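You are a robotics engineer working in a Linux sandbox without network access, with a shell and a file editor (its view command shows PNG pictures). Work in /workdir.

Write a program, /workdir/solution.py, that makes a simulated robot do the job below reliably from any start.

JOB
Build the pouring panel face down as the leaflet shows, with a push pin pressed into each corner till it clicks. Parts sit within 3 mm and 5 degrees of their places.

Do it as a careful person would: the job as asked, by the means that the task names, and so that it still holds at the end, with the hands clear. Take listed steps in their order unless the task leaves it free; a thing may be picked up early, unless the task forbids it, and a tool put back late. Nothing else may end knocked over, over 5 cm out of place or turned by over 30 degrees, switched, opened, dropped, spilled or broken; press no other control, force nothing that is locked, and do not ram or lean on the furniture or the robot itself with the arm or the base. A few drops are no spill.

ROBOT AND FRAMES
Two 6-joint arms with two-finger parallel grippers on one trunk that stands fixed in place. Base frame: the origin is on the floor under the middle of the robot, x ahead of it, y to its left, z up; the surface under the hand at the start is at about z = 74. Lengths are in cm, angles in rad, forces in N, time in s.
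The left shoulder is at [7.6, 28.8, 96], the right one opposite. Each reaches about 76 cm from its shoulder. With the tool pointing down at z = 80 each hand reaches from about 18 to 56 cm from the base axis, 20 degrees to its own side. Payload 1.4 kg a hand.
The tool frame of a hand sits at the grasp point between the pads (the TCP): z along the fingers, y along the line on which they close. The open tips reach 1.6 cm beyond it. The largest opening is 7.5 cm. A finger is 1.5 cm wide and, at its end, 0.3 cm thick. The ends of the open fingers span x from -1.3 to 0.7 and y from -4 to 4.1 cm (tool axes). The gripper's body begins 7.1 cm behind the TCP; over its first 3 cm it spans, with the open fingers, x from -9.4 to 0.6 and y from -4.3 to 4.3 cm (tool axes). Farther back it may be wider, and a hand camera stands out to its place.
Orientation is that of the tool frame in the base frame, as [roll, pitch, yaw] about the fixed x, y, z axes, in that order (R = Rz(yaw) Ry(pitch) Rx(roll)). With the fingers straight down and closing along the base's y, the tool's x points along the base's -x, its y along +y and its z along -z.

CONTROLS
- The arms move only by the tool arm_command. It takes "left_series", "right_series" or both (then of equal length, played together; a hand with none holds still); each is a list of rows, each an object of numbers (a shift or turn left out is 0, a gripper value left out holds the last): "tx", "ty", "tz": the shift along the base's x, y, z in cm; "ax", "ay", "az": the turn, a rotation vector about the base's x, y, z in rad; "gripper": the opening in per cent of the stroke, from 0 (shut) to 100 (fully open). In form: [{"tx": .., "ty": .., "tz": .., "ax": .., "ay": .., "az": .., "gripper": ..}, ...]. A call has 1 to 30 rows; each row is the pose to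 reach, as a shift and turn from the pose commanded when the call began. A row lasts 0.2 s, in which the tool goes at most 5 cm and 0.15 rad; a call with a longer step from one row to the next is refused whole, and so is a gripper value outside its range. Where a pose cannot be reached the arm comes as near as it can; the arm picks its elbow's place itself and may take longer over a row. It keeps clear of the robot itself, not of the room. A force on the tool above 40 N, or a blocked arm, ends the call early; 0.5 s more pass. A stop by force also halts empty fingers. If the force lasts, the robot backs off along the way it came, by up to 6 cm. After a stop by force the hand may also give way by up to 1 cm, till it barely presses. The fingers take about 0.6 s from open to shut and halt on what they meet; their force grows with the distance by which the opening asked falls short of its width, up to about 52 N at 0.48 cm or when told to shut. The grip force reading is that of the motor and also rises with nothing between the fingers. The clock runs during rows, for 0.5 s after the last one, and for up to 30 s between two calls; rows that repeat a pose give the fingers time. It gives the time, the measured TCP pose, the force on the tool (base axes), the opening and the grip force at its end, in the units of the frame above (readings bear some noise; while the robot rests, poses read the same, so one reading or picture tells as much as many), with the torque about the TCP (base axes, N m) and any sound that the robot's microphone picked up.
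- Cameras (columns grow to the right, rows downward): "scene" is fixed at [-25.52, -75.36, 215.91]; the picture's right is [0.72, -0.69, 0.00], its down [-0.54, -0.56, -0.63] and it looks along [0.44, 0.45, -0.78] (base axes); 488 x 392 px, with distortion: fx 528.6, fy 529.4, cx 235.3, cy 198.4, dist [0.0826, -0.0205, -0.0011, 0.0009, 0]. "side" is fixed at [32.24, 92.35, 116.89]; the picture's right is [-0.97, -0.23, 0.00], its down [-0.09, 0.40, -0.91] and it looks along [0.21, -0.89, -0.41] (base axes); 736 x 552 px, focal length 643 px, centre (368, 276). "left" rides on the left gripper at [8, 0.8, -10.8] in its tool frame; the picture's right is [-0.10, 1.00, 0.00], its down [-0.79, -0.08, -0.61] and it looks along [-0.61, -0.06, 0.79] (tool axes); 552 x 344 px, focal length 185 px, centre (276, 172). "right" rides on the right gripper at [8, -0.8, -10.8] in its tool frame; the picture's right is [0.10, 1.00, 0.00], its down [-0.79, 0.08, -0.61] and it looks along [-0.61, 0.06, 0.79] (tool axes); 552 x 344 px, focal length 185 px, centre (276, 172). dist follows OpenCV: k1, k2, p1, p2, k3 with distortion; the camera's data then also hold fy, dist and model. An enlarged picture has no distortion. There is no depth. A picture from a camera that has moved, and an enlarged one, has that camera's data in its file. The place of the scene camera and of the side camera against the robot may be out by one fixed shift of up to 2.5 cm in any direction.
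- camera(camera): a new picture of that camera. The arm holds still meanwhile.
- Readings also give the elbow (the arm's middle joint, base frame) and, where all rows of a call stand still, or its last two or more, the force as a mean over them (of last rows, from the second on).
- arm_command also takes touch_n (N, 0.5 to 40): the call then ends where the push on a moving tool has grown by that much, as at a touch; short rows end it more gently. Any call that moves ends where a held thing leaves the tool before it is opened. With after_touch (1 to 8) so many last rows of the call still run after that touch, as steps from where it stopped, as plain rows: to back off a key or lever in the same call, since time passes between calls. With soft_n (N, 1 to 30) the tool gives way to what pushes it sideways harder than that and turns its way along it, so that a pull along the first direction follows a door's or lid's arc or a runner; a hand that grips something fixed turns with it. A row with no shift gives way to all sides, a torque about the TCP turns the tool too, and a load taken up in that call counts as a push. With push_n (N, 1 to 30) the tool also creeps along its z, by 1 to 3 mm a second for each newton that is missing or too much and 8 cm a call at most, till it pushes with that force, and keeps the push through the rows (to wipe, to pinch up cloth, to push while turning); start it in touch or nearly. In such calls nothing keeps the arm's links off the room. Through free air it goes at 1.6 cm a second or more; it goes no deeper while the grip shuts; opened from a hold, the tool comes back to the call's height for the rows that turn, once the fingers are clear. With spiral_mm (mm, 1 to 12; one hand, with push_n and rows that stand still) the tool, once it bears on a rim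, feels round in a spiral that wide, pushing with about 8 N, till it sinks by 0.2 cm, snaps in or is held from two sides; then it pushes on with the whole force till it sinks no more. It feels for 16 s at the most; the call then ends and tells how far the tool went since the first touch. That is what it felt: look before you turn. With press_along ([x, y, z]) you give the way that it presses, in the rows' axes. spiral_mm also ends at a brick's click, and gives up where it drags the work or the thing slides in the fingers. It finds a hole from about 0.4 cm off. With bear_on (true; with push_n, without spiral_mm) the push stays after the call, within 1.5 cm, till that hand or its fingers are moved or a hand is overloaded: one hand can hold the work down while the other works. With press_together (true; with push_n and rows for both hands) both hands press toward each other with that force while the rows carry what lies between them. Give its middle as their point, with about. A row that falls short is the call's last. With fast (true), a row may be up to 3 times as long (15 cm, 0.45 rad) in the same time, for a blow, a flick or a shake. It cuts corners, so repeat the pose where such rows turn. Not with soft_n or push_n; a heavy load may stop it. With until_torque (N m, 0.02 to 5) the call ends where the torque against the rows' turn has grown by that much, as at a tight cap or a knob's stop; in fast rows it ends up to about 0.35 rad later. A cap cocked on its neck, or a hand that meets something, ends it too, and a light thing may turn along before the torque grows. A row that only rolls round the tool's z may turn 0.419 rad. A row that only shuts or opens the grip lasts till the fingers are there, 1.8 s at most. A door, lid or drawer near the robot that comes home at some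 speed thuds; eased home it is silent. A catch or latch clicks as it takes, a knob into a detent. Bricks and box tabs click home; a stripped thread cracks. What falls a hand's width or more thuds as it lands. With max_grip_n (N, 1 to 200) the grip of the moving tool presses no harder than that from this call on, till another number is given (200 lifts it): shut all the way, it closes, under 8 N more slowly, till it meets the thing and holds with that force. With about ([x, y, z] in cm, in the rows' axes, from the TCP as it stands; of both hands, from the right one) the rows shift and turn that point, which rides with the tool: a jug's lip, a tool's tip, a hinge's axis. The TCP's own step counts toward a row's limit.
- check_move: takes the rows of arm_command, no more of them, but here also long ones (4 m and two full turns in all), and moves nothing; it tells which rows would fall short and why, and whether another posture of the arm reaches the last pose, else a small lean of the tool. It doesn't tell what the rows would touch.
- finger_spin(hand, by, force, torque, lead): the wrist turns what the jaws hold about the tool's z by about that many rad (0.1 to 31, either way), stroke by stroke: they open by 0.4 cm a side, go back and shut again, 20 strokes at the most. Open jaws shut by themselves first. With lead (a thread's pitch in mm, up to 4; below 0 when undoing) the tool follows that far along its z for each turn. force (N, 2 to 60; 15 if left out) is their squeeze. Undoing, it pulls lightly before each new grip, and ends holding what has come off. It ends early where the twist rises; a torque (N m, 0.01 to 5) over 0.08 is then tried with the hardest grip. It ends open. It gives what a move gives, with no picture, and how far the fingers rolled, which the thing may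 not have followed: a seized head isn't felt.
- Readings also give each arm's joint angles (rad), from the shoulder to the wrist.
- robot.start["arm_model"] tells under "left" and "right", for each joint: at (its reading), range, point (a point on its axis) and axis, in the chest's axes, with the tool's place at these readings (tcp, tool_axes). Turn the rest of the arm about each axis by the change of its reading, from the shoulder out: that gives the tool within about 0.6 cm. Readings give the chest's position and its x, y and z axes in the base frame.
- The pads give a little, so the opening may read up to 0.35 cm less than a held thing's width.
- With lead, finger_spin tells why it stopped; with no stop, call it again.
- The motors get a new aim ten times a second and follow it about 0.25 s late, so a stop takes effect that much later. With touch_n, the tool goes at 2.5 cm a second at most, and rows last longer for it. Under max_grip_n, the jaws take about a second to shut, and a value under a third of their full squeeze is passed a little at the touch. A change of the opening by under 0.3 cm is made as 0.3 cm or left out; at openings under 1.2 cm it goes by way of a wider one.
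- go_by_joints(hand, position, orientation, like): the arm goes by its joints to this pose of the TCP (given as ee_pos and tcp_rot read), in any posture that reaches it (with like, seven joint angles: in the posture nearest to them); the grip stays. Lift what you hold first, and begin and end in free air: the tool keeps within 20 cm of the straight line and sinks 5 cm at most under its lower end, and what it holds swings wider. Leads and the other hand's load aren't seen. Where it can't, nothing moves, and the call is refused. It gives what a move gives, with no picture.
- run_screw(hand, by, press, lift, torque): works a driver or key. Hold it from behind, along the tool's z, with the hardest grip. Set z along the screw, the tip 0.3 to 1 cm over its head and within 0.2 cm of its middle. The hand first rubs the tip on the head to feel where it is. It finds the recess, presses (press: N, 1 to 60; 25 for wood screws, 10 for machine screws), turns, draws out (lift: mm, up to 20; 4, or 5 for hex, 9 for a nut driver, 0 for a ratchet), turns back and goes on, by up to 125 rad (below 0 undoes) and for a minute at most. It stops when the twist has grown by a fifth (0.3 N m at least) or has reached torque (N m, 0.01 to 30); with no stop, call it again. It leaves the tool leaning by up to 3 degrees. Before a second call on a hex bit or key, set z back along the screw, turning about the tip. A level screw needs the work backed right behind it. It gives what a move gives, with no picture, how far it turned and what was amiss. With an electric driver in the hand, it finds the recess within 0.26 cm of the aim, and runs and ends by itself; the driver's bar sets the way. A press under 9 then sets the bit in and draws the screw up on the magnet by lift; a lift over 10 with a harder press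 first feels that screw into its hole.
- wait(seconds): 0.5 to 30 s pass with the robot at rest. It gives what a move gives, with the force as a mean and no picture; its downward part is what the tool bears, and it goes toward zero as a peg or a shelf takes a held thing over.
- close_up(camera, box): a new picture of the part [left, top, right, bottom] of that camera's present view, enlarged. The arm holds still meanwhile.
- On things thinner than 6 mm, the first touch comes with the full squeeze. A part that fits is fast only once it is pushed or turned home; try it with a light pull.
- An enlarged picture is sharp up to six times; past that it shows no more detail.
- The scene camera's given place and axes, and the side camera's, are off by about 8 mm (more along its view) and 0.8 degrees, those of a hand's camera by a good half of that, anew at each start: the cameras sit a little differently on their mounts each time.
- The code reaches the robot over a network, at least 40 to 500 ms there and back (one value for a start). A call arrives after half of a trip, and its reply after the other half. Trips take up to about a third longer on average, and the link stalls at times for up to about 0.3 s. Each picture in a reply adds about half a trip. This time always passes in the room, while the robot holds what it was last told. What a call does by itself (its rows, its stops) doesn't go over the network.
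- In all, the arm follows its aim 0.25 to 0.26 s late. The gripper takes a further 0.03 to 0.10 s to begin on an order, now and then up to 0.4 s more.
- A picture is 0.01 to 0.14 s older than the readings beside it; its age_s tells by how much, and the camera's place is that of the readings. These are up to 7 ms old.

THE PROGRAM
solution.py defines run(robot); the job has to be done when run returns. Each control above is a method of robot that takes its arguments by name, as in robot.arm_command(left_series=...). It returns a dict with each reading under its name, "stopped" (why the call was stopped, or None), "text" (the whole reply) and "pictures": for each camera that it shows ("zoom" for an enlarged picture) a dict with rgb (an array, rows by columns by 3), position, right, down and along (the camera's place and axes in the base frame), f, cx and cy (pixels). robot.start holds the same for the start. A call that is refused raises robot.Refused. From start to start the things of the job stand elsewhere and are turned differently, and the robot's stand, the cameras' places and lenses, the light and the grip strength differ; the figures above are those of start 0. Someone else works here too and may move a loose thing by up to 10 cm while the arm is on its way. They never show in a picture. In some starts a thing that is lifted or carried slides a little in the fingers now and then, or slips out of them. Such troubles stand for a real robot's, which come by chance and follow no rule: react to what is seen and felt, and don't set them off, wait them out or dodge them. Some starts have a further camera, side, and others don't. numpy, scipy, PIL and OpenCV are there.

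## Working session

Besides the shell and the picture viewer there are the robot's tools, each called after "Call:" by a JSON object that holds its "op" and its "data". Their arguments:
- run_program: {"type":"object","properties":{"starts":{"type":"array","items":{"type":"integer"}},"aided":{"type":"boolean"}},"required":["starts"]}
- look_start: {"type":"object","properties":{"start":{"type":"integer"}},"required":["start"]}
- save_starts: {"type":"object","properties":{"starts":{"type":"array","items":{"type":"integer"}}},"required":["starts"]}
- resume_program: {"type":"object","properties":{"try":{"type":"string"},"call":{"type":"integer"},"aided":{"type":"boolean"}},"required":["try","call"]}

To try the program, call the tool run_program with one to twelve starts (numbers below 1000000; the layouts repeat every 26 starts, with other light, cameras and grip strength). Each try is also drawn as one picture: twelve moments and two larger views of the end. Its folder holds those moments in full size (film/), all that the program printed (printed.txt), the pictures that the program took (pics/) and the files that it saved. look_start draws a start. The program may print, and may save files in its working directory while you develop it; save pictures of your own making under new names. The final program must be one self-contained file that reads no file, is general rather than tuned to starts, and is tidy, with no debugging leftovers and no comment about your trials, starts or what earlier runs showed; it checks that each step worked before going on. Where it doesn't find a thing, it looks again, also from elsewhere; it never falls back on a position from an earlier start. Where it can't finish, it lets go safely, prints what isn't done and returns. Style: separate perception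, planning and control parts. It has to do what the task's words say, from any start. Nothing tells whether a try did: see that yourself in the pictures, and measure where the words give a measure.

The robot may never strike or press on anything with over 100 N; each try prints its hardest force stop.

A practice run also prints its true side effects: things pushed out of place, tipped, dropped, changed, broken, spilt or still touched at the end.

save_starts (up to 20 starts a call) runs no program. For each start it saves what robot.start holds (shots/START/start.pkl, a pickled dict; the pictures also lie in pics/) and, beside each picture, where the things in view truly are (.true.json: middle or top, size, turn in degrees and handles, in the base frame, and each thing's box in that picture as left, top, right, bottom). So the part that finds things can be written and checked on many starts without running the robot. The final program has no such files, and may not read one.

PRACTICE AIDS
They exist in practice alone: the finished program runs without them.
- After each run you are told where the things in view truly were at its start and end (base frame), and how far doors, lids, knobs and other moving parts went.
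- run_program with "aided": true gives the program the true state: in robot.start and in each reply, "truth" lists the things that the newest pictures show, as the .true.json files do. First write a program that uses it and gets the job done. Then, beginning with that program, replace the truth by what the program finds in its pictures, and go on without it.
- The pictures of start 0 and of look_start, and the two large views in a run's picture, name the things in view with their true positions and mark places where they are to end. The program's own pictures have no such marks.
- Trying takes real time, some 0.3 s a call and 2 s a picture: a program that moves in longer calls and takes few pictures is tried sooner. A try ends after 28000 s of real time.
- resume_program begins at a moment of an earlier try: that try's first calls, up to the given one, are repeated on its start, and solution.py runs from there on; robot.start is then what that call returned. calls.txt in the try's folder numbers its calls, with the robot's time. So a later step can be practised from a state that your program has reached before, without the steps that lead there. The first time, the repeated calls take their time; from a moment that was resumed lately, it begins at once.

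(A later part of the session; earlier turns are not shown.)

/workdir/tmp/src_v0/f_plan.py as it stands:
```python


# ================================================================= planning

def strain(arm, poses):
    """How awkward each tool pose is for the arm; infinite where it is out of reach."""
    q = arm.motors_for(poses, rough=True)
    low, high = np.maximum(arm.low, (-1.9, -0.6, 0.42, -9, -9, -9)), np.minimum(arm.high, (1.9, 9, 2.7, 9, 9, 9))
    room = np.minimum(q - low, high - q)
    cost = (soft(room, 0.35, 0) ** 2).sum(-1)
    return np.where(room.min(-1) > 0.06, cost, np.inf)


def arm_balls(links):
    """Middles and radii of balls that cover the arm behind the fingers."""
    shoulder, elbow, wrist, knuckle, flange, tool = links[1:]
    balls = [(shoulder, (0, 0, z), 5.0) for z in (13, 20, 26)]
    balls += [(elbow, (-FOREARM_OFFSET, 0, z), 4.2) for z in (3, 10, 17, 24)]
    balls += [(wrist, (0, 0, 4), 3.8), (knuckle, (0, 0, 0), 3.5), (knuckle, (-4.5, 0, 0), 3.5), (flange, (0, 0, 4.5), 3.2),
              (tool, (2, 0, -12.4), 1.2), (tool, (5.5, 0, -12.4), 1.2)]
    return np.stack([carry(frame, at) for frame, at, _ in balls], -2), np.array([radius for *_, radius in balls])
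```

```bash
cd /workdir && cat src/c_fit.py src/d_find.py
```

```text
# =============================================================== perception

def soft(value, low, high):
    return np.clip((value - low) / (high - low), 0, 1)


def colour_kinds(rgb):
    """How well each colour suits each material, from 0 to 1."""
    r, g, b = rgb[..., 0], rgb[..., 1], rgb[..., 2]
    total = r + g + b + 20
    green = soft((g - r) / total, 0.015, 0.06) * soft((g - b) / total, -0.02, 0.01)
    blue = soft((b - r) / total, 0.08, 0.18) * soft((b - g) / total, 0.02, 0.08)
    warm = soft((r - b) / total, 0.05, 0.13) * (1 - green)
    glare = soft(np.minimum(r, g), 200, 240)
    grey = (1 - np.maximum(np.maximum(green, blue), warm)) * (1 - glare)
    wood = np.maximum(warm, glare)
    dark = 1 - soft(total, 70, 140)
    kinds = np.ones(rgb.shape[:-1] + (10,), np.float32)
    kinds[..., TABLE] = 0.25 + 0.75 * np.maximum(grey, dark)
    kinds[..., MAT] = 0.05 + 0.95 * np.maximum(green, 0.6 * dark)
    kinds[..., WOOD] = kinds[..., DOWEL] = kinds[..., CHERRY] = 0.03 + 0.97 * wood
    kinds[..., BLUE] = 0.03 + 0.97 * np.maximum(blue, 0.3 * glare)
    return kinds


class Camera:
    """Where a picture was taken from; riders are (shape, pose in the camera's frame)."""

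    def __init__(self, pose, riders=()):
        self.pose = pose
        self.riders = list(riders)

    def bodies(self):
        return [Body(shape, self.pose @ pose) for shape, pose in self.riders]


def picture_pose(picture):
    rot = Rotation.from_matrix(np.c_[picture['right'], picture['down'], picture['along']]).as_matrix()
    return make_pose(rot, picture['position'])


class View:
    """One picture without distortion; several may share a camera."""

    def __init__(self, picture, camera, gain=1.0):
        self.camera = camera
        self.focal = picture['f']
        self.centre = np.array([picture['cx'], picture['cy']]) - 0.5
        self.image = cv2.GaussianBlur(np.float32(picture['rgb']), (0, 0), 0.7)
        self.gain = np.float32(gain)
        self.size = np.array(self.image.shape[1::-1])

    def shrunk(self, times):
        rgb = cv2.resize(self.image, None, fx=1 / times, fy=1 / times, interpolation=cv2.INTER_AREA)
        cx, cy = (self.centre + 0.5) / times
        return View(dict(rgb=rgb, f=self.focal / times, cx=cx, cy=cy), self.camera, self.gain)

    def project(self, points):
        local = carry(inverse(self.camera.pose), points)
        depth = local[..., 2]
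        return local[..., :2] / np.maximum(depth, 0.1)[..., None] * self.focal + self.centre, depth

    def rays(self, pixels):
        flat = (np.asarray(pixels, float) - self.centre) / self.focal
        return np.concatenate([flat, np.ones(flat.shape[:-1] + (1,))], -1) @ self.camera.pose[:3, :3].T

    def on_level(self, pixels, height):
        rays, eye = self.rays(pixels), self.camera.pose[:3, 3]
        return eye + rays * ((height - eye[2]) / np.minimum(rays[..., 2], -1e-3))[..., None]

    def inside(self, pixels, margin=0):
        return np.all((pixels >= margin) & (pixels <= self.size - 1 - margin), axis=-1)

    def colours(self, pixels):
        """The colours at pixels, an array of rows by columns by 2, with the camera's cast taken out."""
        rgb = cv2.remap(self.image, np.float32(pixels), None, cv2.INTER_LINEAR, borderMode=cv2.BORDER_REPLICATE)
        return rgb * self.gain

    def cover(self, bodies):
        """The part of the picture that the bodies take up."""
        mask = np.zeros(self.size[::-1], np.uint8)
        for body in bodies:
            for corners in body.shape.corners:
                local = carry(inverse(self.camera.pose) @ body.pose, corners)
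                front, behind = local[local[:, 2] >= 1, None], local[None, local[:, 2] < 1]
                cuts = front + (behind - front) * (front[..., 2:] - 1) / (front[..., 2:] - behind[..., 2:])
                local = np.vstack([front[:, 0], cuts.reshape(-1, 3)])
                if len(local):
                    pixels = local[:, :2] / local[:, 2:] * self.focal + self.centre
                    cv2.fillConvexPoly(mask, cv2.convexHull(np.int32(np.clip(pixels, -3e4, 3e4).round())), 1)
        return mask


class Matches:
    """The visible edge points of some bodies in one view, with the picture's edges near each."""

    CHOICES = 4

    def __init__(self, view, fitted, scene, reach, step=5.0):
        self.view = view
        eye = view.camera.pose[:3, 3]
        points, tangents, holes, owner = [], [], [], []
        for index, body in enumerate(fitted):
            local_eye = carry(inverse(body.pose), eye)
            p, t, h = body.shape.edge_points(local_eye, step * max(norm(local_eye), 8) / view.focal)
            points.append(carry(body.pose, p))
            tangents.append(t @ body.pose[:3, :3].T)
            holes.append(h)
            owner.append(np.full(len(p), index))
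        points, tangents, holes, owner = map(np.concatenate, (points, tangents, holes, owner))
        pixels, depth = view.project(points)
        along = view.project(points + 0.01 * tangents)[0] - pixels
        keep = np.flatnonzero((depth > 2) & view.inside(pixels, 4) & (norm(along) > 0.002 * view.focal / depth))
        scene = list(scene) + view.camera.bodies()
        keep = keep[cast_all(scene, eye, points[keep] - eye, shrink=0.02)[0] > 0.998]
        along = unit(along[keep])
        across = np.c_[-along[:, 1], along[:, 0]]
        offset = np.maximum(1.2, 0.04 * view.focal / depth[keep])[:, None] * across
        (far0, side0, face0), (far1, side1, face1) = (
            cast_all(scene, eye, view.rays(pixels[keep] + sign * offset)) for sign in (-1, 1))
        seam = (side0 == side1) & ((face0 * face1).sum(1) > 0.95) & ~holes[keep]
        apart = np.abs(np.minimum(far0, 500) - np.minimum(far1, 500)) > 0.6
        good = (side0 != HAND) & (side1 != HAND) & (apart | ~seam)
        self.sides = np.c_[side0, side1][good]
        keep = keep[good]
        self.points, self.pixels, self.owner, self.holes = points[keep], pixels[keep], owner[keep], holes[keep]
        self.sides[self.holes] = HOLE
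        self.across = across[good]
        self.trust = np.where(seam[good], 0.3, 1.0)
        local = carry(inverse(view.camera.pose), self.points)
        slope = np.c_[self.across, -(self.across * local[:, :2]).sum(1) / local[:, 2]]
        self.gradient = view.focal / local[:, 2:] * slope @ view.camera.pose[:3, :3].T
        self.offsets = self.weights = np.zeros((0, self.CHOICES))
        if len(keep):
            self.search(int(np.ceil(reach)) + 3, along[good])

    def search(self, reach, along):
        steps = np.arange(-reach, reach + 1)
        line = self.pixels[:, None] + steps[:, None] * self.across[:, None]
        strips = [self.view.colours(line + k * along[:, None]) for k in (-1.5, 0, 1.5)]
        rgb = sum(strips) / 3
        slope = np.zeros_like(rgb)
        slope[:, 1:-1] = (rgb[:, 2:] - rgb[:, :-2]) / 2
        steep, change = norm(slope), norm(slope / np.sqrt(rgb + 8)) / 2
        skew = norm(np.sqrt(strips[2] + 8) - np.sqrt(strips[0] + 8)) / 3
        kinds = colour_kinds(rgb)
        rows = np.arange(len(rgb))
        suits = np.zeros_like(change)
        suits[:, 2:-2] = kinds[rows, :-4, self.sides[:, 0]] * kinds[rows, 4:, self.sides[:, 1]]
        before, after = np.roll(steep, 1, 1), np.roll(steep, -1, 1)
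        peak = (steep > before) & (steep >= after) & self.view.inside(line, 1)
        weight = peak * suits * change ** 2 / (change ** 2 + 0.25 ** 2) * soft(change - skew, 0, 0.6 * change + 1e-6)
        weight *= soft(change, 0.05, 0.12)
        fine = steps + 0.5 * (before - after) / np.minimum(before - 2 * steep + after, -1e-6)
        best = np.argsort(-weight, axis=1)[:, :self.CHOICES]
        self.offsets = np.clip(np.take_along_axis(fine, best, 1), -reach, reach)
        self.weights = np.take_along_axis(weight, best, 1)

    def pull(self, pose, mask=True):
        """How the edge points move across their edges, in pixels, with a step of pose."""
        rows = np.c_[self.gradient, np.cross(self.points - pose[:3, 3], self.gradient)]
        return rows * np.broadcast_to(mask, len(rows))[:, None]


def spread(shift, turn, lift=None, tilt=None):
    """A pose's covariance: sideways shift, turn about z, and shift along z and tilt where they differ."""
    lift, tilt = shift if lift is None else lift, turn if tilt is None else tilt
    return np.diag(np.square([shift, shift, lift, tilt, tilt, turn]))


def lying(shift, turn):
    return spread(shift, turn, 0.003, 0.0003)


def spread_in(frame, shifts, turns, pose):
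    """The covariance of a pose that may shift along and turn about the axes of another frame."""
    axes = frame[:3, :3]
    slope = np.block([[axes, np.cross(axes.T, pose[:3, 3] - frame[:3, 3]).T], [0 * axes, axes]]) * np.r_[shifts, turns]
    return slope @ slope.T


class Fit:
    """Moves cameras and bodies till the bodies' edges lie on those in the pictures.

    free maps each camera or body that may move to the covariance of its present pose.
    """

    PIXEL_NOISE = 1.0
    CLUTTER = 0.12

    def __init__(self, views, fitted, scene, free, reach, guesses=0):
        self.views, self.fitted, self.scene = views, list(fitted), scene
        self.things = list(free)
        self.prior = np.zeros((6 * len(free),) * 2)
        for k, thing in enumerate(self.things):
            self.prior[6 * k:6 * k + 6, 6 * k:6 * k + 6] = np.linalg.inv(free[thing])
        self.moved = np.zeros(len(self.prior))
        while True:
            last = reach <= 3
            self.measure(reach, 5.0 if reach < 8 else 8.0)
            step = self.solve(reach, guesses)
            for k, thing in enumerate(self.things):
                thing.pose = nudged(thing.pose, step[6 * k:6 * k + 6])
            self.moved += step
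            if last:
                break
            reach, guesses = max(3, reach / 2.5), 0
        miss = self.offsets - (self.rows @ step)[:, None]
        self.agree = (soft(self.weights, 0.05, 0.4) * np.exp(-0.5 * (miss / 0.9) ** 2)).max(1, initial=0)
        self.covariance = np.linalg.inv(self.information)

    def measure(self, reach, step):
        self.matches = [Matches(view, self.fitted, self.scene, reach, step) for view in self.views]
        blocks = []
        for match in self.matches:
            row = []
            for thing in self.things:
                if isinstance(thing, Camera):
                    row.append(-match.pull(thing.pose, thing is match.view.camera))
                else:
                    moves = np.array([thing in (body, body.base) for body in self.fitted])
                    row.append(match.pull(thing.pose, moves[match.owner]))
            blocks.append(np.hstack(row))
        self.rows = np.vstack(blocks)
        for name in ('offsets', 'weights', 'trust', 'owner', 'holes'):
            setattr(self, name, np.concatenate([getattr(match, name) for match in self.matches]))

    def likeness(self, step, blur):
        miss = self.offsets - (self.rows @ step)[:, None]
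        return self.weights * np.exp(-0.5 * (miss / blur) ** 2)

    def merit(self, step, blur):
        total = self.moved + step
        return self.trust @ np.log(self.CLUTTER + self.likeness(step, blur).sum(1)) - total @ self.prior @ total

    def descend(self, step, blur):
        while True:
            blur = max(blur, 0.6)
            for _ in range(2):
                like = self.likeness(step, blur)
                like *= (self.trust / (self.CLUTTER + like.sum(1)))[:, None] / max(blur, self.PIXEL_NOISE) ** 2
                self.information = self.prior + self.rows.T @ (self.rows * like.sum(1)[:, None])
                step = np.linalg.solve(self.information,
                                       self.rows.T @ (like * self.offsets).sum(1) - self.prior @ self.moved)
            if blur <= 0.6:
                return step
            blur /= 1.35

    def solve(self, reach, guesses):
        still = np.zeros(len(self.prior))
        found = [self.descend(still, blur) for blur in (reach / 2, reach / 6)]
        if guesses and len(self.rows):
            draws = np.random.default_rng(0).multivariate_normal(still, np.linalg.inv(self.prior), guesses)
            found += self.descend_from(draws, reach / 6, 6)
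            found += self.descend_from(self.slides(self.best_of(found), reach), max(reach / 20, 1), 3)
        return self.best_of(found)

    def descend_from(self, steps, blur, count):
        return [self.descend(step, blur) for step in sorted(steps, key=lambda step: -self.merit(step, blur))[:count]]

    def best_of(self, steps):
        return self.descend(max(steps, key=lambda step: self.merit(step, 0.9)), 0.6)

    def slides(self, step, reach):
        """Steps either way from step, along the direction that the edges matched so far leave most open."""
        way = eigh(self.rows.T @ self.rows, self.information)[1][:, -1]
        return step + np.outer(np.linspace(-reach, reach, 41), way / max(np.abs(self.rows @ way).max(), 1e-6))

    def support(self, body=None):
        """The share of a body's visible edge that the pictures show, and how many points that is."""
        mine = self.trust * (True if body is None else self.owner == self.fitted.index(body))
        return float(mine @ self.agree / max(mine.sum(), 1)), float(mine @ self.agree)

    def doubt(self, thing):
        k = 6 * self.things.index(thing)
        return self.covariance[k:k + 6, k:k + 6]


def align(views, scene, free, slack, fitted=None):
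    """A fit that looks for edges up to slack cm from where they are expected."""
    bodies = fitted or list(free)
    reaches = [max(slack * view.focal / max(norm(view.camera.pose[:3, 3] - body.middle), 12) for body in bodies)
               for view in views]
    if max(reaches) > 50:
        small = [view.shrunk(reach / 30) if reach > 30 else view for view, reach in zip(views, reaches)]
        Fit(small, bodies, scene, free, 30, guesses=80)
        return Fit(views, bodies, scene, free, 7.5)
    return Fit(views, bodies, scene, free, max(*reaches, 6), guesses=80)


CELL = 0.3
TABLE_GREY = 90     # the brightness to which pictures of the table are brought
LIKELY = 0.62


def level_pose(shape, x, y, level, yaw):
    """A thing lying at rest."""
    return lying_pin(x, y, level, yaw) if shape is PIN else flat_pose(x, y, level, yaw)


def whiteness(rgb):
    return soft(rgb.min(-1), 1.3 * TABLE_GREY, 1.6 * TABLE_GREY) * soft(np.ptp(rgb, axis=-1) / (rgb.max(-1) + 1), 0.3, 0.2)


def colour_of(shape, rgb):
    """How well each colour suits a shape."""
    suits = colour_kinds(rgb)[..., BLUE if shape is PIN else WOOD]
    return np.maximum(suits, whiteness(rgb)) if shape is LEAFLET else suits


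def look_alikes(shape, things):
    """The things against which a shape does not stand out."""
    return [thing for thing in things if thing.shape is LEAFLET
            or (thing.shape is not MAT_SHAPE and (thing.shape is PIN) == (shape is PIN))]


@functools.lru_cache(maxsize=None)
def stencils(shape):
    """For a range of turns: the shape's footprint less a band around it; of the leaflet, only the front foot."""
    turns = {PIN: range(0, 180, 45), BLOCK: range(0, 90, 10), LEAFLET: range(-36, 37, 3)}.get(shape, range(-90, 90, 4))
    corners = carry(level_pose(shape, 0, 0, 0, 0), np.vstack([c for c in shape.corners if np.ptp(c[:, 0]) > 0.3]))
    back = 2.4 if shape is LEAFLET else np.inf
    corners[:, 0] = np.minimum(corners[:, 0], back)
    found = []
    for yaw in np.array(turns) * DEG:
        outline = (corners @ rot_z(yaw).T)[:, 1::-1] / CELL
        half = np.ceil(np.abs(outline).max(0) + 2.2 / CELL).astype(int)
        inside = np.zeros(2 * half[::-1] + 1, np.uint8)
        cv2.fillConvexPoly(inside, cv2.convexHull(np.int32((outline + half) * 8)), 1, shift=3)
        away = cv2.distanceTransform(1 - inside, cv2.DIST_L2, 3) * CELL
        x, y = (np.indices(inside.shape) - half[::-1, None, None]) * CELL
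        core = cv2.erode(inside, np.ones((3, 3)))
        band = (away > 0.6) & (away < 1.9) & (x * np.cos(yaw) + y * np.sin(yaw) < back)
        found.append((yaw, np.float32(core / core.sum() - band / band.sum())))
    return found


class Chart:
    """A picture redrawn as a map, as if all that it shows lay at one level."""

    def __init__(self, view, level):
        self.view = view
        xs, ys = np.arange(12, 92, CELL), np.arange(-65, 80, CELL)
        self.places = np.stack(np.meshgrid(xs, ys, [level], indexing='ij'), -1)[:, :, 0]
        self.pixels, depth = view.project(self.places)
        steep = angle_between(view.camera.pose[:3, 3] - self.places, UP) < 66 * DEG
        self.shown = view.inside(self.pixels, 2) & (depth > 2) & steep
        self.rgb = view.colours(self.pixels)

    def seen(self, hiding):
        mask = cv2.dilate(self.view.cover(self.view.camera.bodies() + hiding), np.ones((3, 3)))
        return self.shown & (cv2.remap(mask, np.float32(self.pixels), None, cv2.INTER_NEAREST) == 0)

    def table_colour(self):
        """The table is the commonest of the dull colours below the camera."""
        rgb = self.rgb[self.seen([]) & (self.places[..., 0] > 25)]
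        vivid = np.ptp(rgb, axis=1) / (rgb.sum(1) + 20)
        return np.median(rgb[vivid < np.quantile(vivid, 0.4)], axis=0)

    def peaks(self, shape, hiding, least=0.52):
        """The places where the map looks like the shape, best first: (score, x, y, yaw)."""
        suits = np.float32(np.where(self.seen(hiding), colour_of(shape, self.rgb), 0.35))
        rows, columns = np.nonzero(suits > 0.6)
        if not len(rows):
            return []
        window = tuple(slice(max(k.min() - 20, 0), k.max() + 20) for k in (rows, columns))
        scores = np.array([cv2.filter2D(suits[window], -1, stencil) for _, stencil in stencils(shape)])
        best = scores.max(0)
        found = []
        for row, column in np.argwhere((best > least) & (best == cv2.dilate(best, np.ones((15, 15))))):
            yaw = stencils(shape)[scores[:, row, column].argmax()][0]
            found.append((best[row, column], *self.places[window][row, column, :2], yaw))
        return sorted(found, reverse=True)


def overlay(view, bodies, things, slack):
    """Shifts each body on its level to where its outline best covers its colour; tells how well each does."""
    small = view.shrunk(3)
    hidden = small.cover(view.camera.bodies() + look_alikes(bodies[0].shape, things))
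    suits = np.where(hidden, np.float32(0.5), colour_of(bodies[0].shape, small.image * small.gain))
    scores = []
    for body in bodies:
        pixel, depth = small.project(body.middle)
        scale = small.focal / max(depth, 8)
        inside = small.cover([body])
        band = cv2.dilate(inside, np.ones((2 * int(0.3 * scale) + 3,) * 2)) - inside
        pad = int(slack * scale) + 1
        stencil = np.float32(inside / max(inside.sum(), 1) - band / max(band.sum(), 1))
        score = cv2.matchTemplate(np.pad(suits, pad, constant_values=0.5), stencil, cv2.TM_CCORR)
        _, best, _, shift = cv2.minMaxLoc(score)
        body.pose = shifted(body.pose, small.on_level(pixel + shift - pad, body.middle[2]) - body.middle)
        scores.append(best)
    return np.array(scores)


def likeness(fit, body):
    """How well a fitted body explains the pictures, scaled to the contrast of its edges; holes count for a third."""
    share, count = fit.support(body)
    holes = fit.holes & (fit.owner == fit.fitted.index(body))
    share = share if holes.sum() < 6 else (2 * share + fit.agree[holes].mean()) / 3
    return share * soft(count, 10, 30) * {PIN: 1.55, BLOCK: 1.2, RACK: 0.82}.get(body.shape, 1)


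def guesses_at(shape, x, y, level, yaw):
    """Groups of near guesses at a thing whose footprint is known, one group for each way that it may face."""
    if shape is PIN:
        turns = np.arange(0, 360, 15).reshape(4, 6)
    else:
        turns = np.add.outer((0, 90, 180, 270), (-6, 0, 6)) if shape is BLOCK else [(-2, 0, 2)]
    return [[Body(shape, level_pose(shape, x, y, level, yaw + turn * DEG)) for turn in group] for group in turns]


def best_match(view, things, groups, slack):
    """Of groups of guesses at a thing that lies at rest, the likest one, fitted, and its likeness."""
    best, scores = [], []
    for group in groups:
        body = group[0]
        if len(group) > 1:
            overlay(view, group, things, slack)
            body = group[overlay(view, group, things, 0.6).argmax()]
        doubt = spread(0.25, 0.15, 0.12, 0.1) if body.shape is PIN else spread(0.5, 0.05, 0.12, 0.006)
        best.append(body)
        scores.append(likeness(align([view], things + [body], {body: doubt}, 0.5 if body.shape in (PIN, BLOCK) else 1.8), body))
    DEBUG('match', view, [best[np.argmax(scores)]], things, [(b.shape.name, s) for b, s in zip(best, scores)])
    body = best[np.argmax(scores)]
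    if body.shape is PIN:
        body.pose = rolled(body.pose, np.cross(UP, body.pose[:3, 2]))
    return body, max(scores)


def unhidden(view, body, things):
    """The share of a body that is in the picture with nothing before it."""
    points, eye = carry(body.pose, body.shape.skin[::4]), view.camera.pose[:3, 3]
    pixels, depth = view.project(points)
    others = view.camera.bodies() + [thing for thing in things if thing is not body]
    return np.mean(view.inside(pixels) & (depth > 2) & (cast_all(others, eye, points - eye)[0] > 0.93))


def scan(hand, scene, shapes):
    """Adds the things of these shapes that the hand now sees to the scene; gives places that want another look."""
    level = TABLE_Z + 1.2
    chart = Chart(hand.look(), level)
    eye = chart.view.camera.pose[:3, 3]
    leads = sorted(((*peak, shape) for shape in shapes for peak in chart.peaks(shape, look_alikes(shape, scene.things))),
                   key=lambda lead: -lead[0])
    unsure = []
    while leads:
        promise, x, y, yaw, shape = leads[0]
        first = Body(shape, level_pose(shape, x, y, TABLE_Z, yaw))
        rivals = [lead for lead in leads if (lead[4] is PIN) == (shape is PIN)
                  and first.clearance(np.array([[*lead[1:3], level]]), 1.0) < 1.0]
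        leads = [lead for lead in leads if lead not in rivals]
        if unhidden(chart.view, first, scene.things) < 0.8:
            unsure += [first] if promise > 0.62 else []
            continue
        groups = []
        for _, x, y, yaw, shape in {lead[4]: lead for lead in reversed(rivals)}.values():
            spots = eye + np.outer(np.linspace(0.8, 1.01, 40), [x, y, level] - eye)
            floor = scene.level(spots, hand.load)
            k = np.argmax(spots[:, 2] < floor + 1.25)
            groups += guesses_at(shape, *spots[k, :2], floor[k], yaw)
        view = hand.look(np.vstack([group[0].corners() for group in groups]), margin=1.5)
        body, score = best_match(view, scene.things, groups, 1.5 if first.shape in (PIN, BLOCK) else 4.0)
        apart = all(thing.clearance(body.middle[None], 1.0) > 0.3 for thing in scene.things)
        if score > LIKELY and apart and unhidden(view, body, scene.things) > 0.93:
            scene.things.append(body)
        elif promise > 0.7 or score > 0.5:
            unsure.append(first)
    return unsure


def find_leaflet(view, scene):
    """Finds the leaflet's front foot, then slides the leaflet along it till its sides fit."""
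    for _, x, y, yaw in Chart(view, TABLE_Z).peaks(LEAFLET, [scene.panel], 0.6)[:4]:
        guesses = [Body(LEAFLET, flat_pose(x, y, TABLE_Z, yaw) @ flat_pose(0, along, 0)) for along in range(-14, 15, 2)]
        fits = [align([view], scene.things + [body], {body: lying(1.0, 0.03)}, 1.5).support() for body in guesses]
        (share, _), leaflet = max(zip(fits, guesses), key=lambda pair: pair[0][0] * pair[0][1])
        board = view.cover([leaflet]) > view.cover(view.camera.bodies())
        DEBUG('match', view, [leaflet], scene.things, [('le', share), ('w', whiteness(view.image * view.gain)[board].mean())])
        if share > 0.6 and whiteness(view.image * view.gain)[board].mean() > 0.22:
            return leaflet
    return None
```

```bash
cd /workdir && cat src/e_kinematics.py src/f_plan.py
```

```text
# =============================================================== kinematics

SHOULDER_OUT, UPPER_ARM, FOREARM, FOREARM_OFFSET, WRIST = 2.0, 26.4, 24.5, 6.0, 7.4
WRIST_TO_TCP = np.array([4.4, 0.0, 16.63])
STIFFNESS = np.array([80, 80, 75, 10, 10, 10])     # of the motors, in N m / rad
LINK_MASSES = ((1, (0, 0, 13), 1.2), (2, (-5, 0, 12), 1.0), (3, (0, 0, 5), 0.45), (4, (0, 0, 3), 0.35),
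               (5, (0, 0, 8), 0.7))

# What the motors' readings leave out, each with its usual size and its spread.
ZERO, BASE, SAG, PLAY, MOUNT = slice(0, 6), slice(6, 12), slice(12, 16), 16, slice(17, 23)
ERROR_MEAN = np.r_[np.zeros(10), -DEG, 0, np.array([0.05, 0.05, 0.55, 1.1, 0.15]) * DEG, np.zeros(6)]
ERROR_SPREAD = np.r_[np.array([0.5, 0.6, 0.6, 3, 3, 3]) * DEG, 1.2, 0.8, 0.5, np.array([0.3, 0.6, 0.6]) * DEG,
                     np.array([0.03, 0.07, 0.12, 0.35, 0.03]) * DEG, 0.4, 0.4, 0.5, np.full(3, 0.4 * DEG)]


def read_pose(reply, name):
    return make_pose(Rotation.from_euler('xyz', reply[name + '_tcp_rot']).as_matrix(), reply[name + '_ee_pos'])


def tool_pose(at, yaw=0.0, lean=0.0):
    """Fingers down and the camera behind them, facing yaw; lean swings the fingers that way."""
    return make_pose(rot_z(yaw) @ rot_y(-lean) @ np.diag([-1.0, 1.0, -1.0]), at)


class Arm:
    """One arm: as its motors see it (frames, solve), and as it truly stands (links, tool, motors_for)."""

    def __init__(self, name, start):
        model = start['arm_model'][name]
        self.name = name
        self.side = -1 if name == 'left' else 1
        self.low, self.high = np.delete(model['range'], 2, axis=0).T
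        self.root = np.array(start['chest position']) + [*model['point'][0][:2], model['point'][1][2]]
        self.errors = ERROR_MEAN.copy()
        self.nominal_mount = inverse(read_pose(start, name)) @ picture_pose(start['pictures'][name])

    def frames(self, angles):
        q = np.moveaxis(angles, -1, 0)
        steps = (make_pose(rot_z(self.side * q[0]), self.root),
                 make_pose(rot_y(q[1]), (SHOULDER_OUT, 0, 0)),
                 make_pose(rot_y(q[2]), (0, 0, UPPER_ARM)),
                 make_pose(rot_y(q[3]), (-FOREARM_OFFSET, 0, FOREARM)),
                 make_pose(rot_x(self.side * (q[4] - np.pi / 2)), (0, 0, WRIST)),
                 make_pose(rot_z(self.side * q[5])),
                 make_pose(at=WRIST_TO_TCP))
        return list(itertools.accumulate(steps, np.matmul))

    def solve(self, pose):
        """The joint angles for a tool pose, elbow up; beyond its length the arm is stretched straight."""
        wrist = pose[..., :3, 3] - pose[..., :3, :3] @ WRIST_TO_TCP - self.root
        heading = np.arctan2(wrist[..., 1], wrist[..., 0])
        local = rot_z(-heading) @ pose[..., :3, :3]
        pitch = np.arctan2(local[..., 0, 2], local[..., 2, 2]) % (2 * np.pi)
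        swing = -np.arcsin(np.clip(local[..., 1, 2], -1, 1))
        roll = yaw_of(rot_x(-swing) @ rot_y(-pitch) @ local)
        out = norm(wrist[..., :2]) - SHOULDER_OUT - WRIST * np.sin(pitch)
        up = wrist[..., 2] - WRIST * np.cos(pitch)
        forearm = np.hypot(FOREARM, FOREARM_OFFSET)
        cosine = np.clip((out ** 2 + up ** 2 - UPPER_ARM ** 2 - forearm ** 2) / (2 * UPPER_ARM * forearm), -1, 1)
        bend = np.arccos(cosine)
        shoulder = np.arctan2(out, up) - np.arctan2(forearm * np.sin(bend), UPPER_ARM + forearm * cosine)
        elbow = bend + np.arctan2(FOREARM_OFFSET, FOREARM)
        return np.stack([self.side * heading, shoulder, elbow, pitch - shoulder - elbow,
                         np.pi / 2 + self.side * swing, self.side * roll], -1)

    def bounded(self, q):
        """The nearest joint angles that keep off the stops and off a straight elbow."""
        return np.clip(q, np.maximum(self.low + 0.03, (-9, -9, 0.36, -9, -9, -9)), self.high - 0.03)

    def slack(self, q, errors):
        """How far the links stand from the motors' angles."""
        frames = self.frames(q)
        slack = errors[ZERO] + np.zeros_like(q)
        for joint, give in zip((1, 2, 3, 4), errors[SAG]):
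            axis = frames[4][..., :3, 0] * self.side if joint == 4 else frames[0][..., :3, 1]
            lever = sum(mass * (carry(frames[link], at) - frames[joint][..., :3, 3])
                        for link, at, mass in LINK_MASSES if link >= joint)
            slack[..., joint] += give * 0.098 * (lever[..., 0] * axis[..., 1] - lever[..., 1] * axis[..., 0])
        return slack

    def base_error(self, errors):
        return nudged(make_pose(at=self.root), errors[BASE]) @ make_pose(at=-self.root)

    def links(self, q, play=0.0, errors=None):
        """The true frames; play, from -1 to 1, tells on which side the first joint's gear bears."""
        errors = self.errors if errors is None else errors
        angles = q + self.slack(q, errors)
        angles[..., 0] -= play * errors[PLAY]
        base = self.base_error(errors)
        return [base @ frame for frame in self.frames(angles)]

    def tool(self, q, play=0.0):
        return self.links(q, play)[-1]

    def mount(self, errors=None):
        """The camera's pose in the tool frame."""
        return nudged(self.nominal_mount, (self.errors if errors is None else errors)[MOUNT])

    def motors_for(self, pose, rough=False):
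        angles = self.solve(inverse(self.base_error(self.errors)) @ pose)
        q = angles - self.errors[ZERO]
        return q if rough else angles - self.slack(q, self.errors)

    def lag_for(self, q, force, point):
        """How far the motors must aim beyond q for a point of the tool to push with that force."""
        slope = (carry(self.frames(q + 1e-4 * np.eye(6))[-1], point) - carry(self.frames(q)[-1], point)) / 1e-4
        return slope @ force / 100 * (1 / STIFFNESS + np.r_[0, self.errors[SAG], 0])


class Calibration:
    """Learns an arm's errors from how its camera saw the panel; with anchored, the panel's place is known."""

    SIGHTING_DOUBT = spread(0.06, 0.002)

    def __init__(self, arm, panel, anchored):
        self.arm, self.panel = arm, panel
        self.mean = np.r_[ERROR_MEAN, panel.pose[:2, 3], yaw_of(panel.pose)]
        self.spread = np.r_[ERROR_SPREAD, np.array([6, 6, 0.2]) * (1e-4 if anchored else 1)]
        self.state = np.zeros(len(self.mean))
        self.covariance = np.eye(len(self.mean))
        self.sightings = []

    def unpack(self, state):
        *errors, x, y, yaw = self.mean + self.spread * state
        return np.array(errors), flat_pose(x, y, PANEL_Z, yaw)

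    def predict(self, state, q, play):
        errors, panel = self.unpack(state)
        return inverse(panel) @ self.arm.links(q, play, errors)[-1] @ self.arm.mount(errors)

    def doubt(self, q):
        """The covariance of the camera's pose against the panel at these joint angles."""
        trials = np.array([self.predict(self.state + step, q, 0.0) for step in 1e-3 * np.eye(len(self.state))])
        slope = step_between(self.panel.pose @ self.predict(self.state, q, 0.0), self.panel.pose @ trials) / 1e-3
        return np.einsum('a...i,ab,b...j->...ij', slope, self.covariance, slope, optimize=True)

    def add(self, q, play, camera, doubt):
        weight = np.linalg.cholesky(np.linalg.inv(doubt + self.SIGHTING_DOUBT))
        self.sightings.append((q, play, inverse(self.panel.pose) @ camera, weight))
        qs, plays, seen, weights = map(np.array, zip(*self.sightings))

        def misses(state):
            steps = step_between(self.panel.pose @ self.predict(state, qs, plays), self.panel.pose @ seen)
            scaled = (steps[:, None] @ weights)[:, 0]
            return np.r_[(scaled / (1 + (scaled ** 2).sum(1, keepdims=True) / 100) ** 0.25).ravel(), state]

        best = least_squares(misses, self.state, method='lm', xtol=1e-3, ftol=1e-3)
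        self.state, self.covariance = best.x, np.linalg.inv(best.jac.T @ best.jac)
        self.arm.errors, self.panel.pose = self.unpack(self.state)
        self.misfit = norm(best.fun[:6 * len(qs)].reshape(-1, 6))


# ================================================================= planning

def strain(arm, q):
    """How awkward each set of joint angles is; infinite where the arm can't take it."""
    low, high = np.maximum(arm.low, (-1.9, -0.6, 0.36, -9, -9, -9)), np.minimum(arm.high, (1.9, 9, 2.7, 9, 9, 9))
    room = np.minimum(q - low, high - q)
    return np.where(room.min(-1) > 0.06, (soft(room, 0.35, 0) ** 2).sum(-1), np.inf)


def outline(hand, gap=None):
    """Points all over the hand and its load, in the tool frame."""
    points = hand_shape(round(hand.gap if gap is None else gap, 1), hand.arm.side).skin
    return points if hand.load is None else np.vstack([points, carry(hand.load.local, hand.load.shape.skin)])


def route(scene, hand, goal, gap=None):
    """Joint angles to pass through on a clear way to the goal, or None."""
    arm, points = hand.arm, outline(hand, gap)

    def room(tool):
        return scene.clearance(carry(tool, points), hand.load)

    def drawn_back(q, back, up):
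        pose = arm.frames(q)[-1]
        return arm.bounded(arm.solve(shifted(pose, up * UP - back * unit((pose[:3, 3] - arm.root) * (1, 1, 0)))))

    def clear(path):
        tools = arm.tool(np.vstack([np.linspace(a, b, 60) for a, b in zip(path, path[1:])]))
        steps = step_between(tools[:-1], tools[1:])
        gone = np.r_[0, np.cumsum(norm(steps[:, :3]) + 15 * norm(steps[:, 3:]))]
        margins = np.minimum(1.3, np.minimum(first + 0.3 * gone, last + 0.3 * (gone[-1] - gone)) - 0.6)
        samples = np.random.default_rng(0).permutation(np.unique(gone // 1.5, return_index=True)[1])
        return all(room(tools[k]) > margins[k] for k in samples)

    first, last = room(arm.tool(hand.q)), room(arm.tool(goal))
    for back, up in ((0, 0), (0, 4), (0, 8), (6, 8), (-6, 10), (12, 12), (0, 18), (16, 18)):
        path = [hand.q, drawn_back(hand.q, back, up), drawn_back(goal, back, up), goal] if up else [hand.q, goal]
        if clear(path):
            return path[1:]
    return None


class Lookouts:
    """Poses all over one arm's range from which its camera can look at the table."""

    def __init__(self, hand):
        self.hand = hand
        draw = functools.partial(np.random.default_rng(0).uniform, size=4000)
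        heading, out = hand.arm.side * draw(-0.8, 1.3), draw(20, 56)
        at = np.c_[hand.arm.root[:2] + out[:, None] * np.c_[np.cos(heading), np.sin(heading)], draw(82, 110)]
        tools = tool_pose(at, heading + draw(-2, 2), draw(-38, 55) * DEG) @ make_pose(rot_x(draw(-0.25, 0.25)))
        q = hand.arm.solve(tools)
        self.q = q[strain(hand.arm, q) < 0.6]

    def sight(self, points):
        """How well each point is seen from each lookout, from 0 to 1."""
        lens = View(self.hand.lens, self.hand.camera())
        free = cv2.dilate(lens.cover(self.hand.in_view(lens.camera)), np.ones((13, 13))) == 0
        free[:8] = free[-8:] = free[:, :8] = free[:, -8:] = False
        cameras = self.hand.arm.tool(self.q) @ self.hand.arm.mount()
        local = carry(inverse(cameras), points)
        pixels = local[..., :2] / np.maximum(local[..., 2:], 1e-3) * lens.focal + lens.centre
        column, row = np.moveaxis(np.clip(pixels, 0, lens.size - 1).astype(int), -1, 0)
        far = norm(local)
        steep = (cameras[:, None, 2, 3] - points[:, 2]) / far
        return free[row, column] * soft(steep, 0.42, 0.72) * soft(far, 75, 42)

    def best(self, scene, merit):
        """The best lookout that the arm has a clear way to: its index and that way."""
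        points = outline(self.hand)
        for k in np.argsort(-merit)[:np.sum(merit > 0)]:
            if scene.clearance(carry(self.hand.arm.tool(self.q[k]), points), self.hand.load) > 1.5:
                path = route(scene, self.hand, self.q[k])
                if path is not None:
                    return k, path
        raise Trouble('there is no place to look from')


HOVER = 5.5
RELAY_COST = 2.5


class Grasp:
    """A tool pose in a part's frame, the opening to come with, and whether it will do for mounting the part."""

    def __init__(self, pose, opening, cost, final=True):
        self.pose, self.opening, self.cost, self.final = pose, opening, cost, final


def pads_on(point, yaw, lean, depth):
    """The tool pose whose pads hold a point, with the lowest corner of their tips that far below it."""
    rot = tool_pose((0, 0, 0), yaw, lean)[:3, :3]
    tip, inward = rot @ (0.14, 0, FINGER_TIP), rot @ (-0.2, 0, -0.98)
    lowest = min((rot @ (x, 0, FINGER_TIP))[2] for x in (0.73, -0.45))
    return make_pose(rot, point - tip - inward * (lowest + depth - tip[2]) / inward[2])


def bar_grasps(shape):
    """To mount a bar it is held near one end, so that the camera sees that end's hole and its dowel."""
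    hole = shape.bounds[1][0] - BAR_HALF_WIDTH
    return [Grasp(flat_pose(0, 0, 0, flip) @ pads_on((along - hole, 0, 1.0), 0, lean * DEG, 0.7), 4.2,
                  (lean - 8) ** 2 / 2500 + {6: 0.0, 7.5: 0.6}.get(along, 0.1), along < 8)
            for flip in (0, np.pi) for along in (4.5, 6, 7.5, hole) for lean in range(-25, 46, 10)]


def block_grasps():
    """The plate lies on the bars at the end, so the pads take it away from its hole and hardly reach below it."""
    return [Grasp(pads_on((0.55 * (1 - side % 2), 0.55 * (side % 2), 1.65), side * np.pi / 2, lean * DEG, 0.4),
                  FULL_GAP, (lean - 5) ** 2 / 2500) for side in range(4) for lean in range(-25, 46, 10)]


def pin_grasps():
    """A lying pin is taken by its head, with the tool leaning so far that it can then hold the pin upright."""
    pin = lying_pin(0, 0, 0, 0)
    final = {(0, -38): 0.1, (0, -35): 0.0, (0, -30): 0.2, (180, 45): 12.0}
    ways = {(yaw, lean): (lean - 5) ** 2 / 5000 for yaw in (0, 180) for lean in range(-25, 46, 10)} | final
    return [Grasp(inverse(pin) @ pads_on(carry(pin, PIN_HEAD), yaw * DEG, lean * DEG, 0.75), 4.0, cost, (yaw, lean) in final)
            for (yaw, lean), cost in ways.items()]


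GRASPS = {LONG_BAR: bar_grasps(LONG_BAR), SHORT_BAR: bar_grasps(SHORT_BAR), BLOCK: block_grasps(), PIN: pin_grasps()}
WIDTHS = {LONG_BAR: 2 * BAR_HALF_WIDTH, SHORT_BAR: 2 * BAR_HALF_WIDTH, BLOCK: 2 * BLOCK_HALF, PIN: 2.0}

# For each seat, in the panel's frame, the poses that are equally right there.
SEATS = {LONG_BAR: [flat_pose(x, 0, 0, np.array([-0.5, 0.5]) * np.pi) for x in DOWELS[:2, 0]],
         SHORT_BAR: [flat_pose(0, y, 0, np.array([0, np.pi])) for y in DOWELS[1:3, 1]],
         BLOCK: [flat_pose(*DOWELS[k], DOWEL_HEIGHT, np.array([np.pi + k * np.pi / 2])) @ make_pose(at=-BLOCK_HOLE)
                 for k in range(4)],
         PIN: [flat_pose(x, y, DOWEL_HEIGHT, np.arange(0, 360, 10) * DEG) for x, y in DOWELS]}


def free_seats(scene, shape):
    taken = [part.local[:3, 3] for part in scene.parts(shape) if part.base is scene.panel]
    return [seat for seat in SEATS[shape] if all(norm(seat[0, :3, 3] - place) > 3 for place in taken)]


def backed(tool, by):
    """The tool pose drawn up by so much, within the plane of its pads."""
    across = tool[..., :3, 1]
    return shifted(tool, by * unit(UP - across * across[..., 2:]))


def effort(arm, tools):
    """The strain of working at each tool pose, and of coming to it from above."""
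    return np.maximum(*(strain(arm, arm.motors_for(backed(tools, by), rough=True)) for by in (0, HOVER)))


def hand_fits(scene, arm, tool, opening, part):
    """Whether the open hand is clear there and on its way down; the tips may come down to a surface."""
    skin = hand_shape(opening, arm.side).skin
    tips = skin[:, 2] > -1.25
    return all(scene.clearance(carry(backed(tool, up), skin[~tips]), part) > 0.55
               and scene.clearance(carry(backed(tool, up + 0.55), skin[tips]), part) > 0.25 for up in (0, 1.5, 3.5))


def leeway(part):
    """Poses a little off a part's own, for which a grasp still takes it, and what they cost."""
    if part.shape is PIN:
        roll, turn = grid((0, -6, 6, -12, 12), (0, -10, 10, -20, 20))
        about, rot = PIN_HEAD, rot_x(turn * DEG) @ rot_z(roll * DEG)
        cost, lift = np.abs(roll) / 10 + np.abs(turn) / 20, 0.02 * np.abs(roll)
    elif part.shape is BLOCK:
        turn = np.array([0, -8, 8, -15, 15])
        about, rot, cost, lift = np.zeros(3), rot_z(turn * DEG), np.abs(turn) / 12, 0 * turn
    else:
        roll = np.array([0, -6, 6, -12, 12])
        about, rot, cost, lift = UP, rot_x(roll * DEG), np.abs(roll) / 10, 0.035 * np.abs(roll)
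    return raised(part.pose @ make_pose(rot, about) @ make_pose(at=-about), lift), cost


def relay_spots(scene, part):
    """Poses in which a part might be laid down: between the other things, where the table surely is."""
    x, y = grid(np.arange(20, 68, 3.5), np.arange(-50, 62, 3.5))
    places = np.c_[x, y, np.full(len(x), TABLE_Z)]
    places[:, 2] = scene.level(places, part)
    hull = ConvexHull(scene.extent).equations
    inside = (places[:, :2] @ hull[:, :2].T + hull[:, 2]).max(1) < -2.5
    flat = (places[:, 2] < TABLE_Z + 0.05) | (np.abs(places[:, 2] - scene.panel.pose[2, 3]) < 0.05)
    x, y, level = places[inside & flat].T
    spot, yaw = grid(np.arange(len(x)), np.arange(0, 360, 24) * DEG)
    return level_pose(part.shape, x[spot], y[spot], level[spot], yaw)


def spot_is_free(scene, part, pose):
    """Whether a part would have level room all round at a pose."""
    around = np.arange(8) * np.pi / 4
    points = carry(pose, part.shape.skin[::9])[:, None] + 1.8 * np.c_[np.cos(around), np.sin(around), 0 * around]
    return np.ptp(scene.level(np.vstack(points), part)) < 0.1


Move = collections.namedtuple('Move', 'cost part hand grasp take put seat')


class Planner:
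    """Finds the cheapest way for a part to a seat, laying it down to take it anew up to twice on the way."""

    def __init__(self, scene, hands):
        self.scene, self.hands = scene, hands
        self.failures = collections.Counter()     # by (hand, grasp)

    def plan(self, part, seats, relays=2):
        """The first move of that way, or None."""
        scene = self.scene
        pairs = [(hand, grasp) for hand in self.hands for grasp in GRASPS[part.shape]]
        starts, start_cost = leeway(part)
        held = part.base in self.hands
        if held:
            pairs.append((part.base, Grasp(inverse(part.local), pairs[0][1].opening, 0.0, self.can_mount(part))))
            starts, start_cost = starts[:1], start_cost[:1]
        seats = np.vstack(seats)
        goals = scene.panel.pose @ seats
        poses = np.vstack([starts, goals] + [relay_spots(scene, part)] * (relays > 0))
        begin, end, spots = np.split(np.arange(len(poses)), np.cumsum([len(starts), len(goals)]))
        cost = np.array([effort(hand.arm, poses @ grasp.pose) + (grasp.cost + self.failures[hand, grasp]) / 2
                         for hand, grasp in pairs])
        cost[:, begin] += start_cost
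        cost[:, end] += 0.1 * (PANEL_HALF[0] - (goals - scene.panel.pose)[:, 0, 3])
        cost[:, spots] += 0.004 * norm(poses[spots, :2, 3] - scene.panel.pose[:2, 3])
        cost[np.ix_([not grasp.final for _, grasp in pairs], end)] = np.inf
        if held:
            cost[:, 0] = np.r_[np.full(len(pairs) - 1, np.inf), 0]
        checked = {(len(pairs) - 1, 0)} if held else set()
        for _ in range(1500):
            total, chain = self.cheapest(cost, begin, end, spots, relays)
            if not np.isfinite(total):
                return None
            for pair, pose in [step for step in chain if step not in checked]:
                hand, grasp = pairs[pair]
                if pose >= len(starts) + len(goals) and not spot_is_free(scene, part, poses[pose]):
                    cost[:, pose] = np.inf
                elif not hand_fits(scene, hand.arm, poses[pose] @ grasp.pose, grasp.opening, part):
                    cost[pair, pose] = np.inf
                else:
                    checked.add((pair, pose))
                    continue
                break
            else:
                (pair, first), (_, second) = chain[:2]
                hand, grasp = pairs[pair]
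                seat = seats[second - len(starts)] if len(chain) == 2 else None
                return Move(total, part, hand, grasp, poses[first] @ grasp.pose, poses[second], seat)
        return None

    @staticmethod
    def can_mount(part):
        """Whether a part is held much as by one of the grasps for mounting it."""
        steps = step_between(inverse(part.local), np.array([grasp.pose for grasp in GRASPS[part.shape] if grasp.final]))
        return bool(np.any((norm(steps[:, :3]) < 1.6) & (norm(steps[:, 3:]) < 0.45)))

    @staticmethod
    def cheapest(cost, begin, end, spots, relays):
        """The cheapest chain of (pair, pose) through the table of costs, and its total."""
        arrive, leave, between = cost[:, begin].min(1), cost[:, end].min(1), cost[:, spots]
        layers, totals = [], [arrive + leave]
        for _ in range(relays):
            laid = arrive[:, None] + between
            taken = laid.min(0) + RELAY_COST + between
            layers.append((laid, taken))
            arrive = taken.min(1)
            totals.append(arrive + leave)
        count, pair = np.unravel_index(np.argmin(totals), np.shape(totals))
        chain = [(pair, end[cost[pair, end].argmin()])]
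        for laid, taken in reversed(layers[:count]):
            spot = taken[pair].argmin()
            chain.append((pair, spots[spot]))
            pair = laid[:, spot].argmin()
            chain.append((pair, spots[spot]))
        chain.append((pair, begin[cost[pair, begin].argmin()]))
        return np.min(totals), chain[::-1]

    def next_move(self, parts, seats):
        """The cheapest first move of any of these parts."""
        for relays in (0, 2):
            moves = [move for move in (self.plan(part, seats, relays) for part in parts) if move]
            if moves and (relays or min(move.cost for move in moves) < 2 * RELAY_COST):
                return min(moves, key=lambda move: move.cost)
        return None

    def press_pose(self, pin, busy):
        """The hand and the tool pose to press a standing pin home: pads on its head, tips over its flange."""
        yaw, lean = grid(np.arange(0, 360, 10) * DEG, np.arange(0, 36, 5) * DEG)
        tools = tool_pose(pin.pose[:3, 3] + 0.6 * UP, yaw, lean) @ make_pose(at=-PRESS_POINT)
        options = []
        for hand in self.hands:
            costs = effort(hand.arm, tools) + lean + 0.7 * (hand is not busy)
            for k in np.flatnonzero(np.isfinite(costs)):
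                q = hand.arm.motors_for(tools[k])
                lag = hand.arm.lag_for(q, -PRESS_FORCE * UP, PRESS_POINT)
                options.append((costs[k] + strain(hand.arm, q + lag) + 40 * lag[3:] @ lag[3:], hand, tools[k]))
        for cost, hand, tool in sorted(options, key=lambda option: option[0]):
            if np.isfinite(cost) and hand_fits(self.scene, hand.arm, tool, 4.0, pin):
                return hand, tool
        return None, None


PRESS_POINT = np.array([0.6, 0, FINGER_TIP])
PRESS_FORCE = 26.0
```

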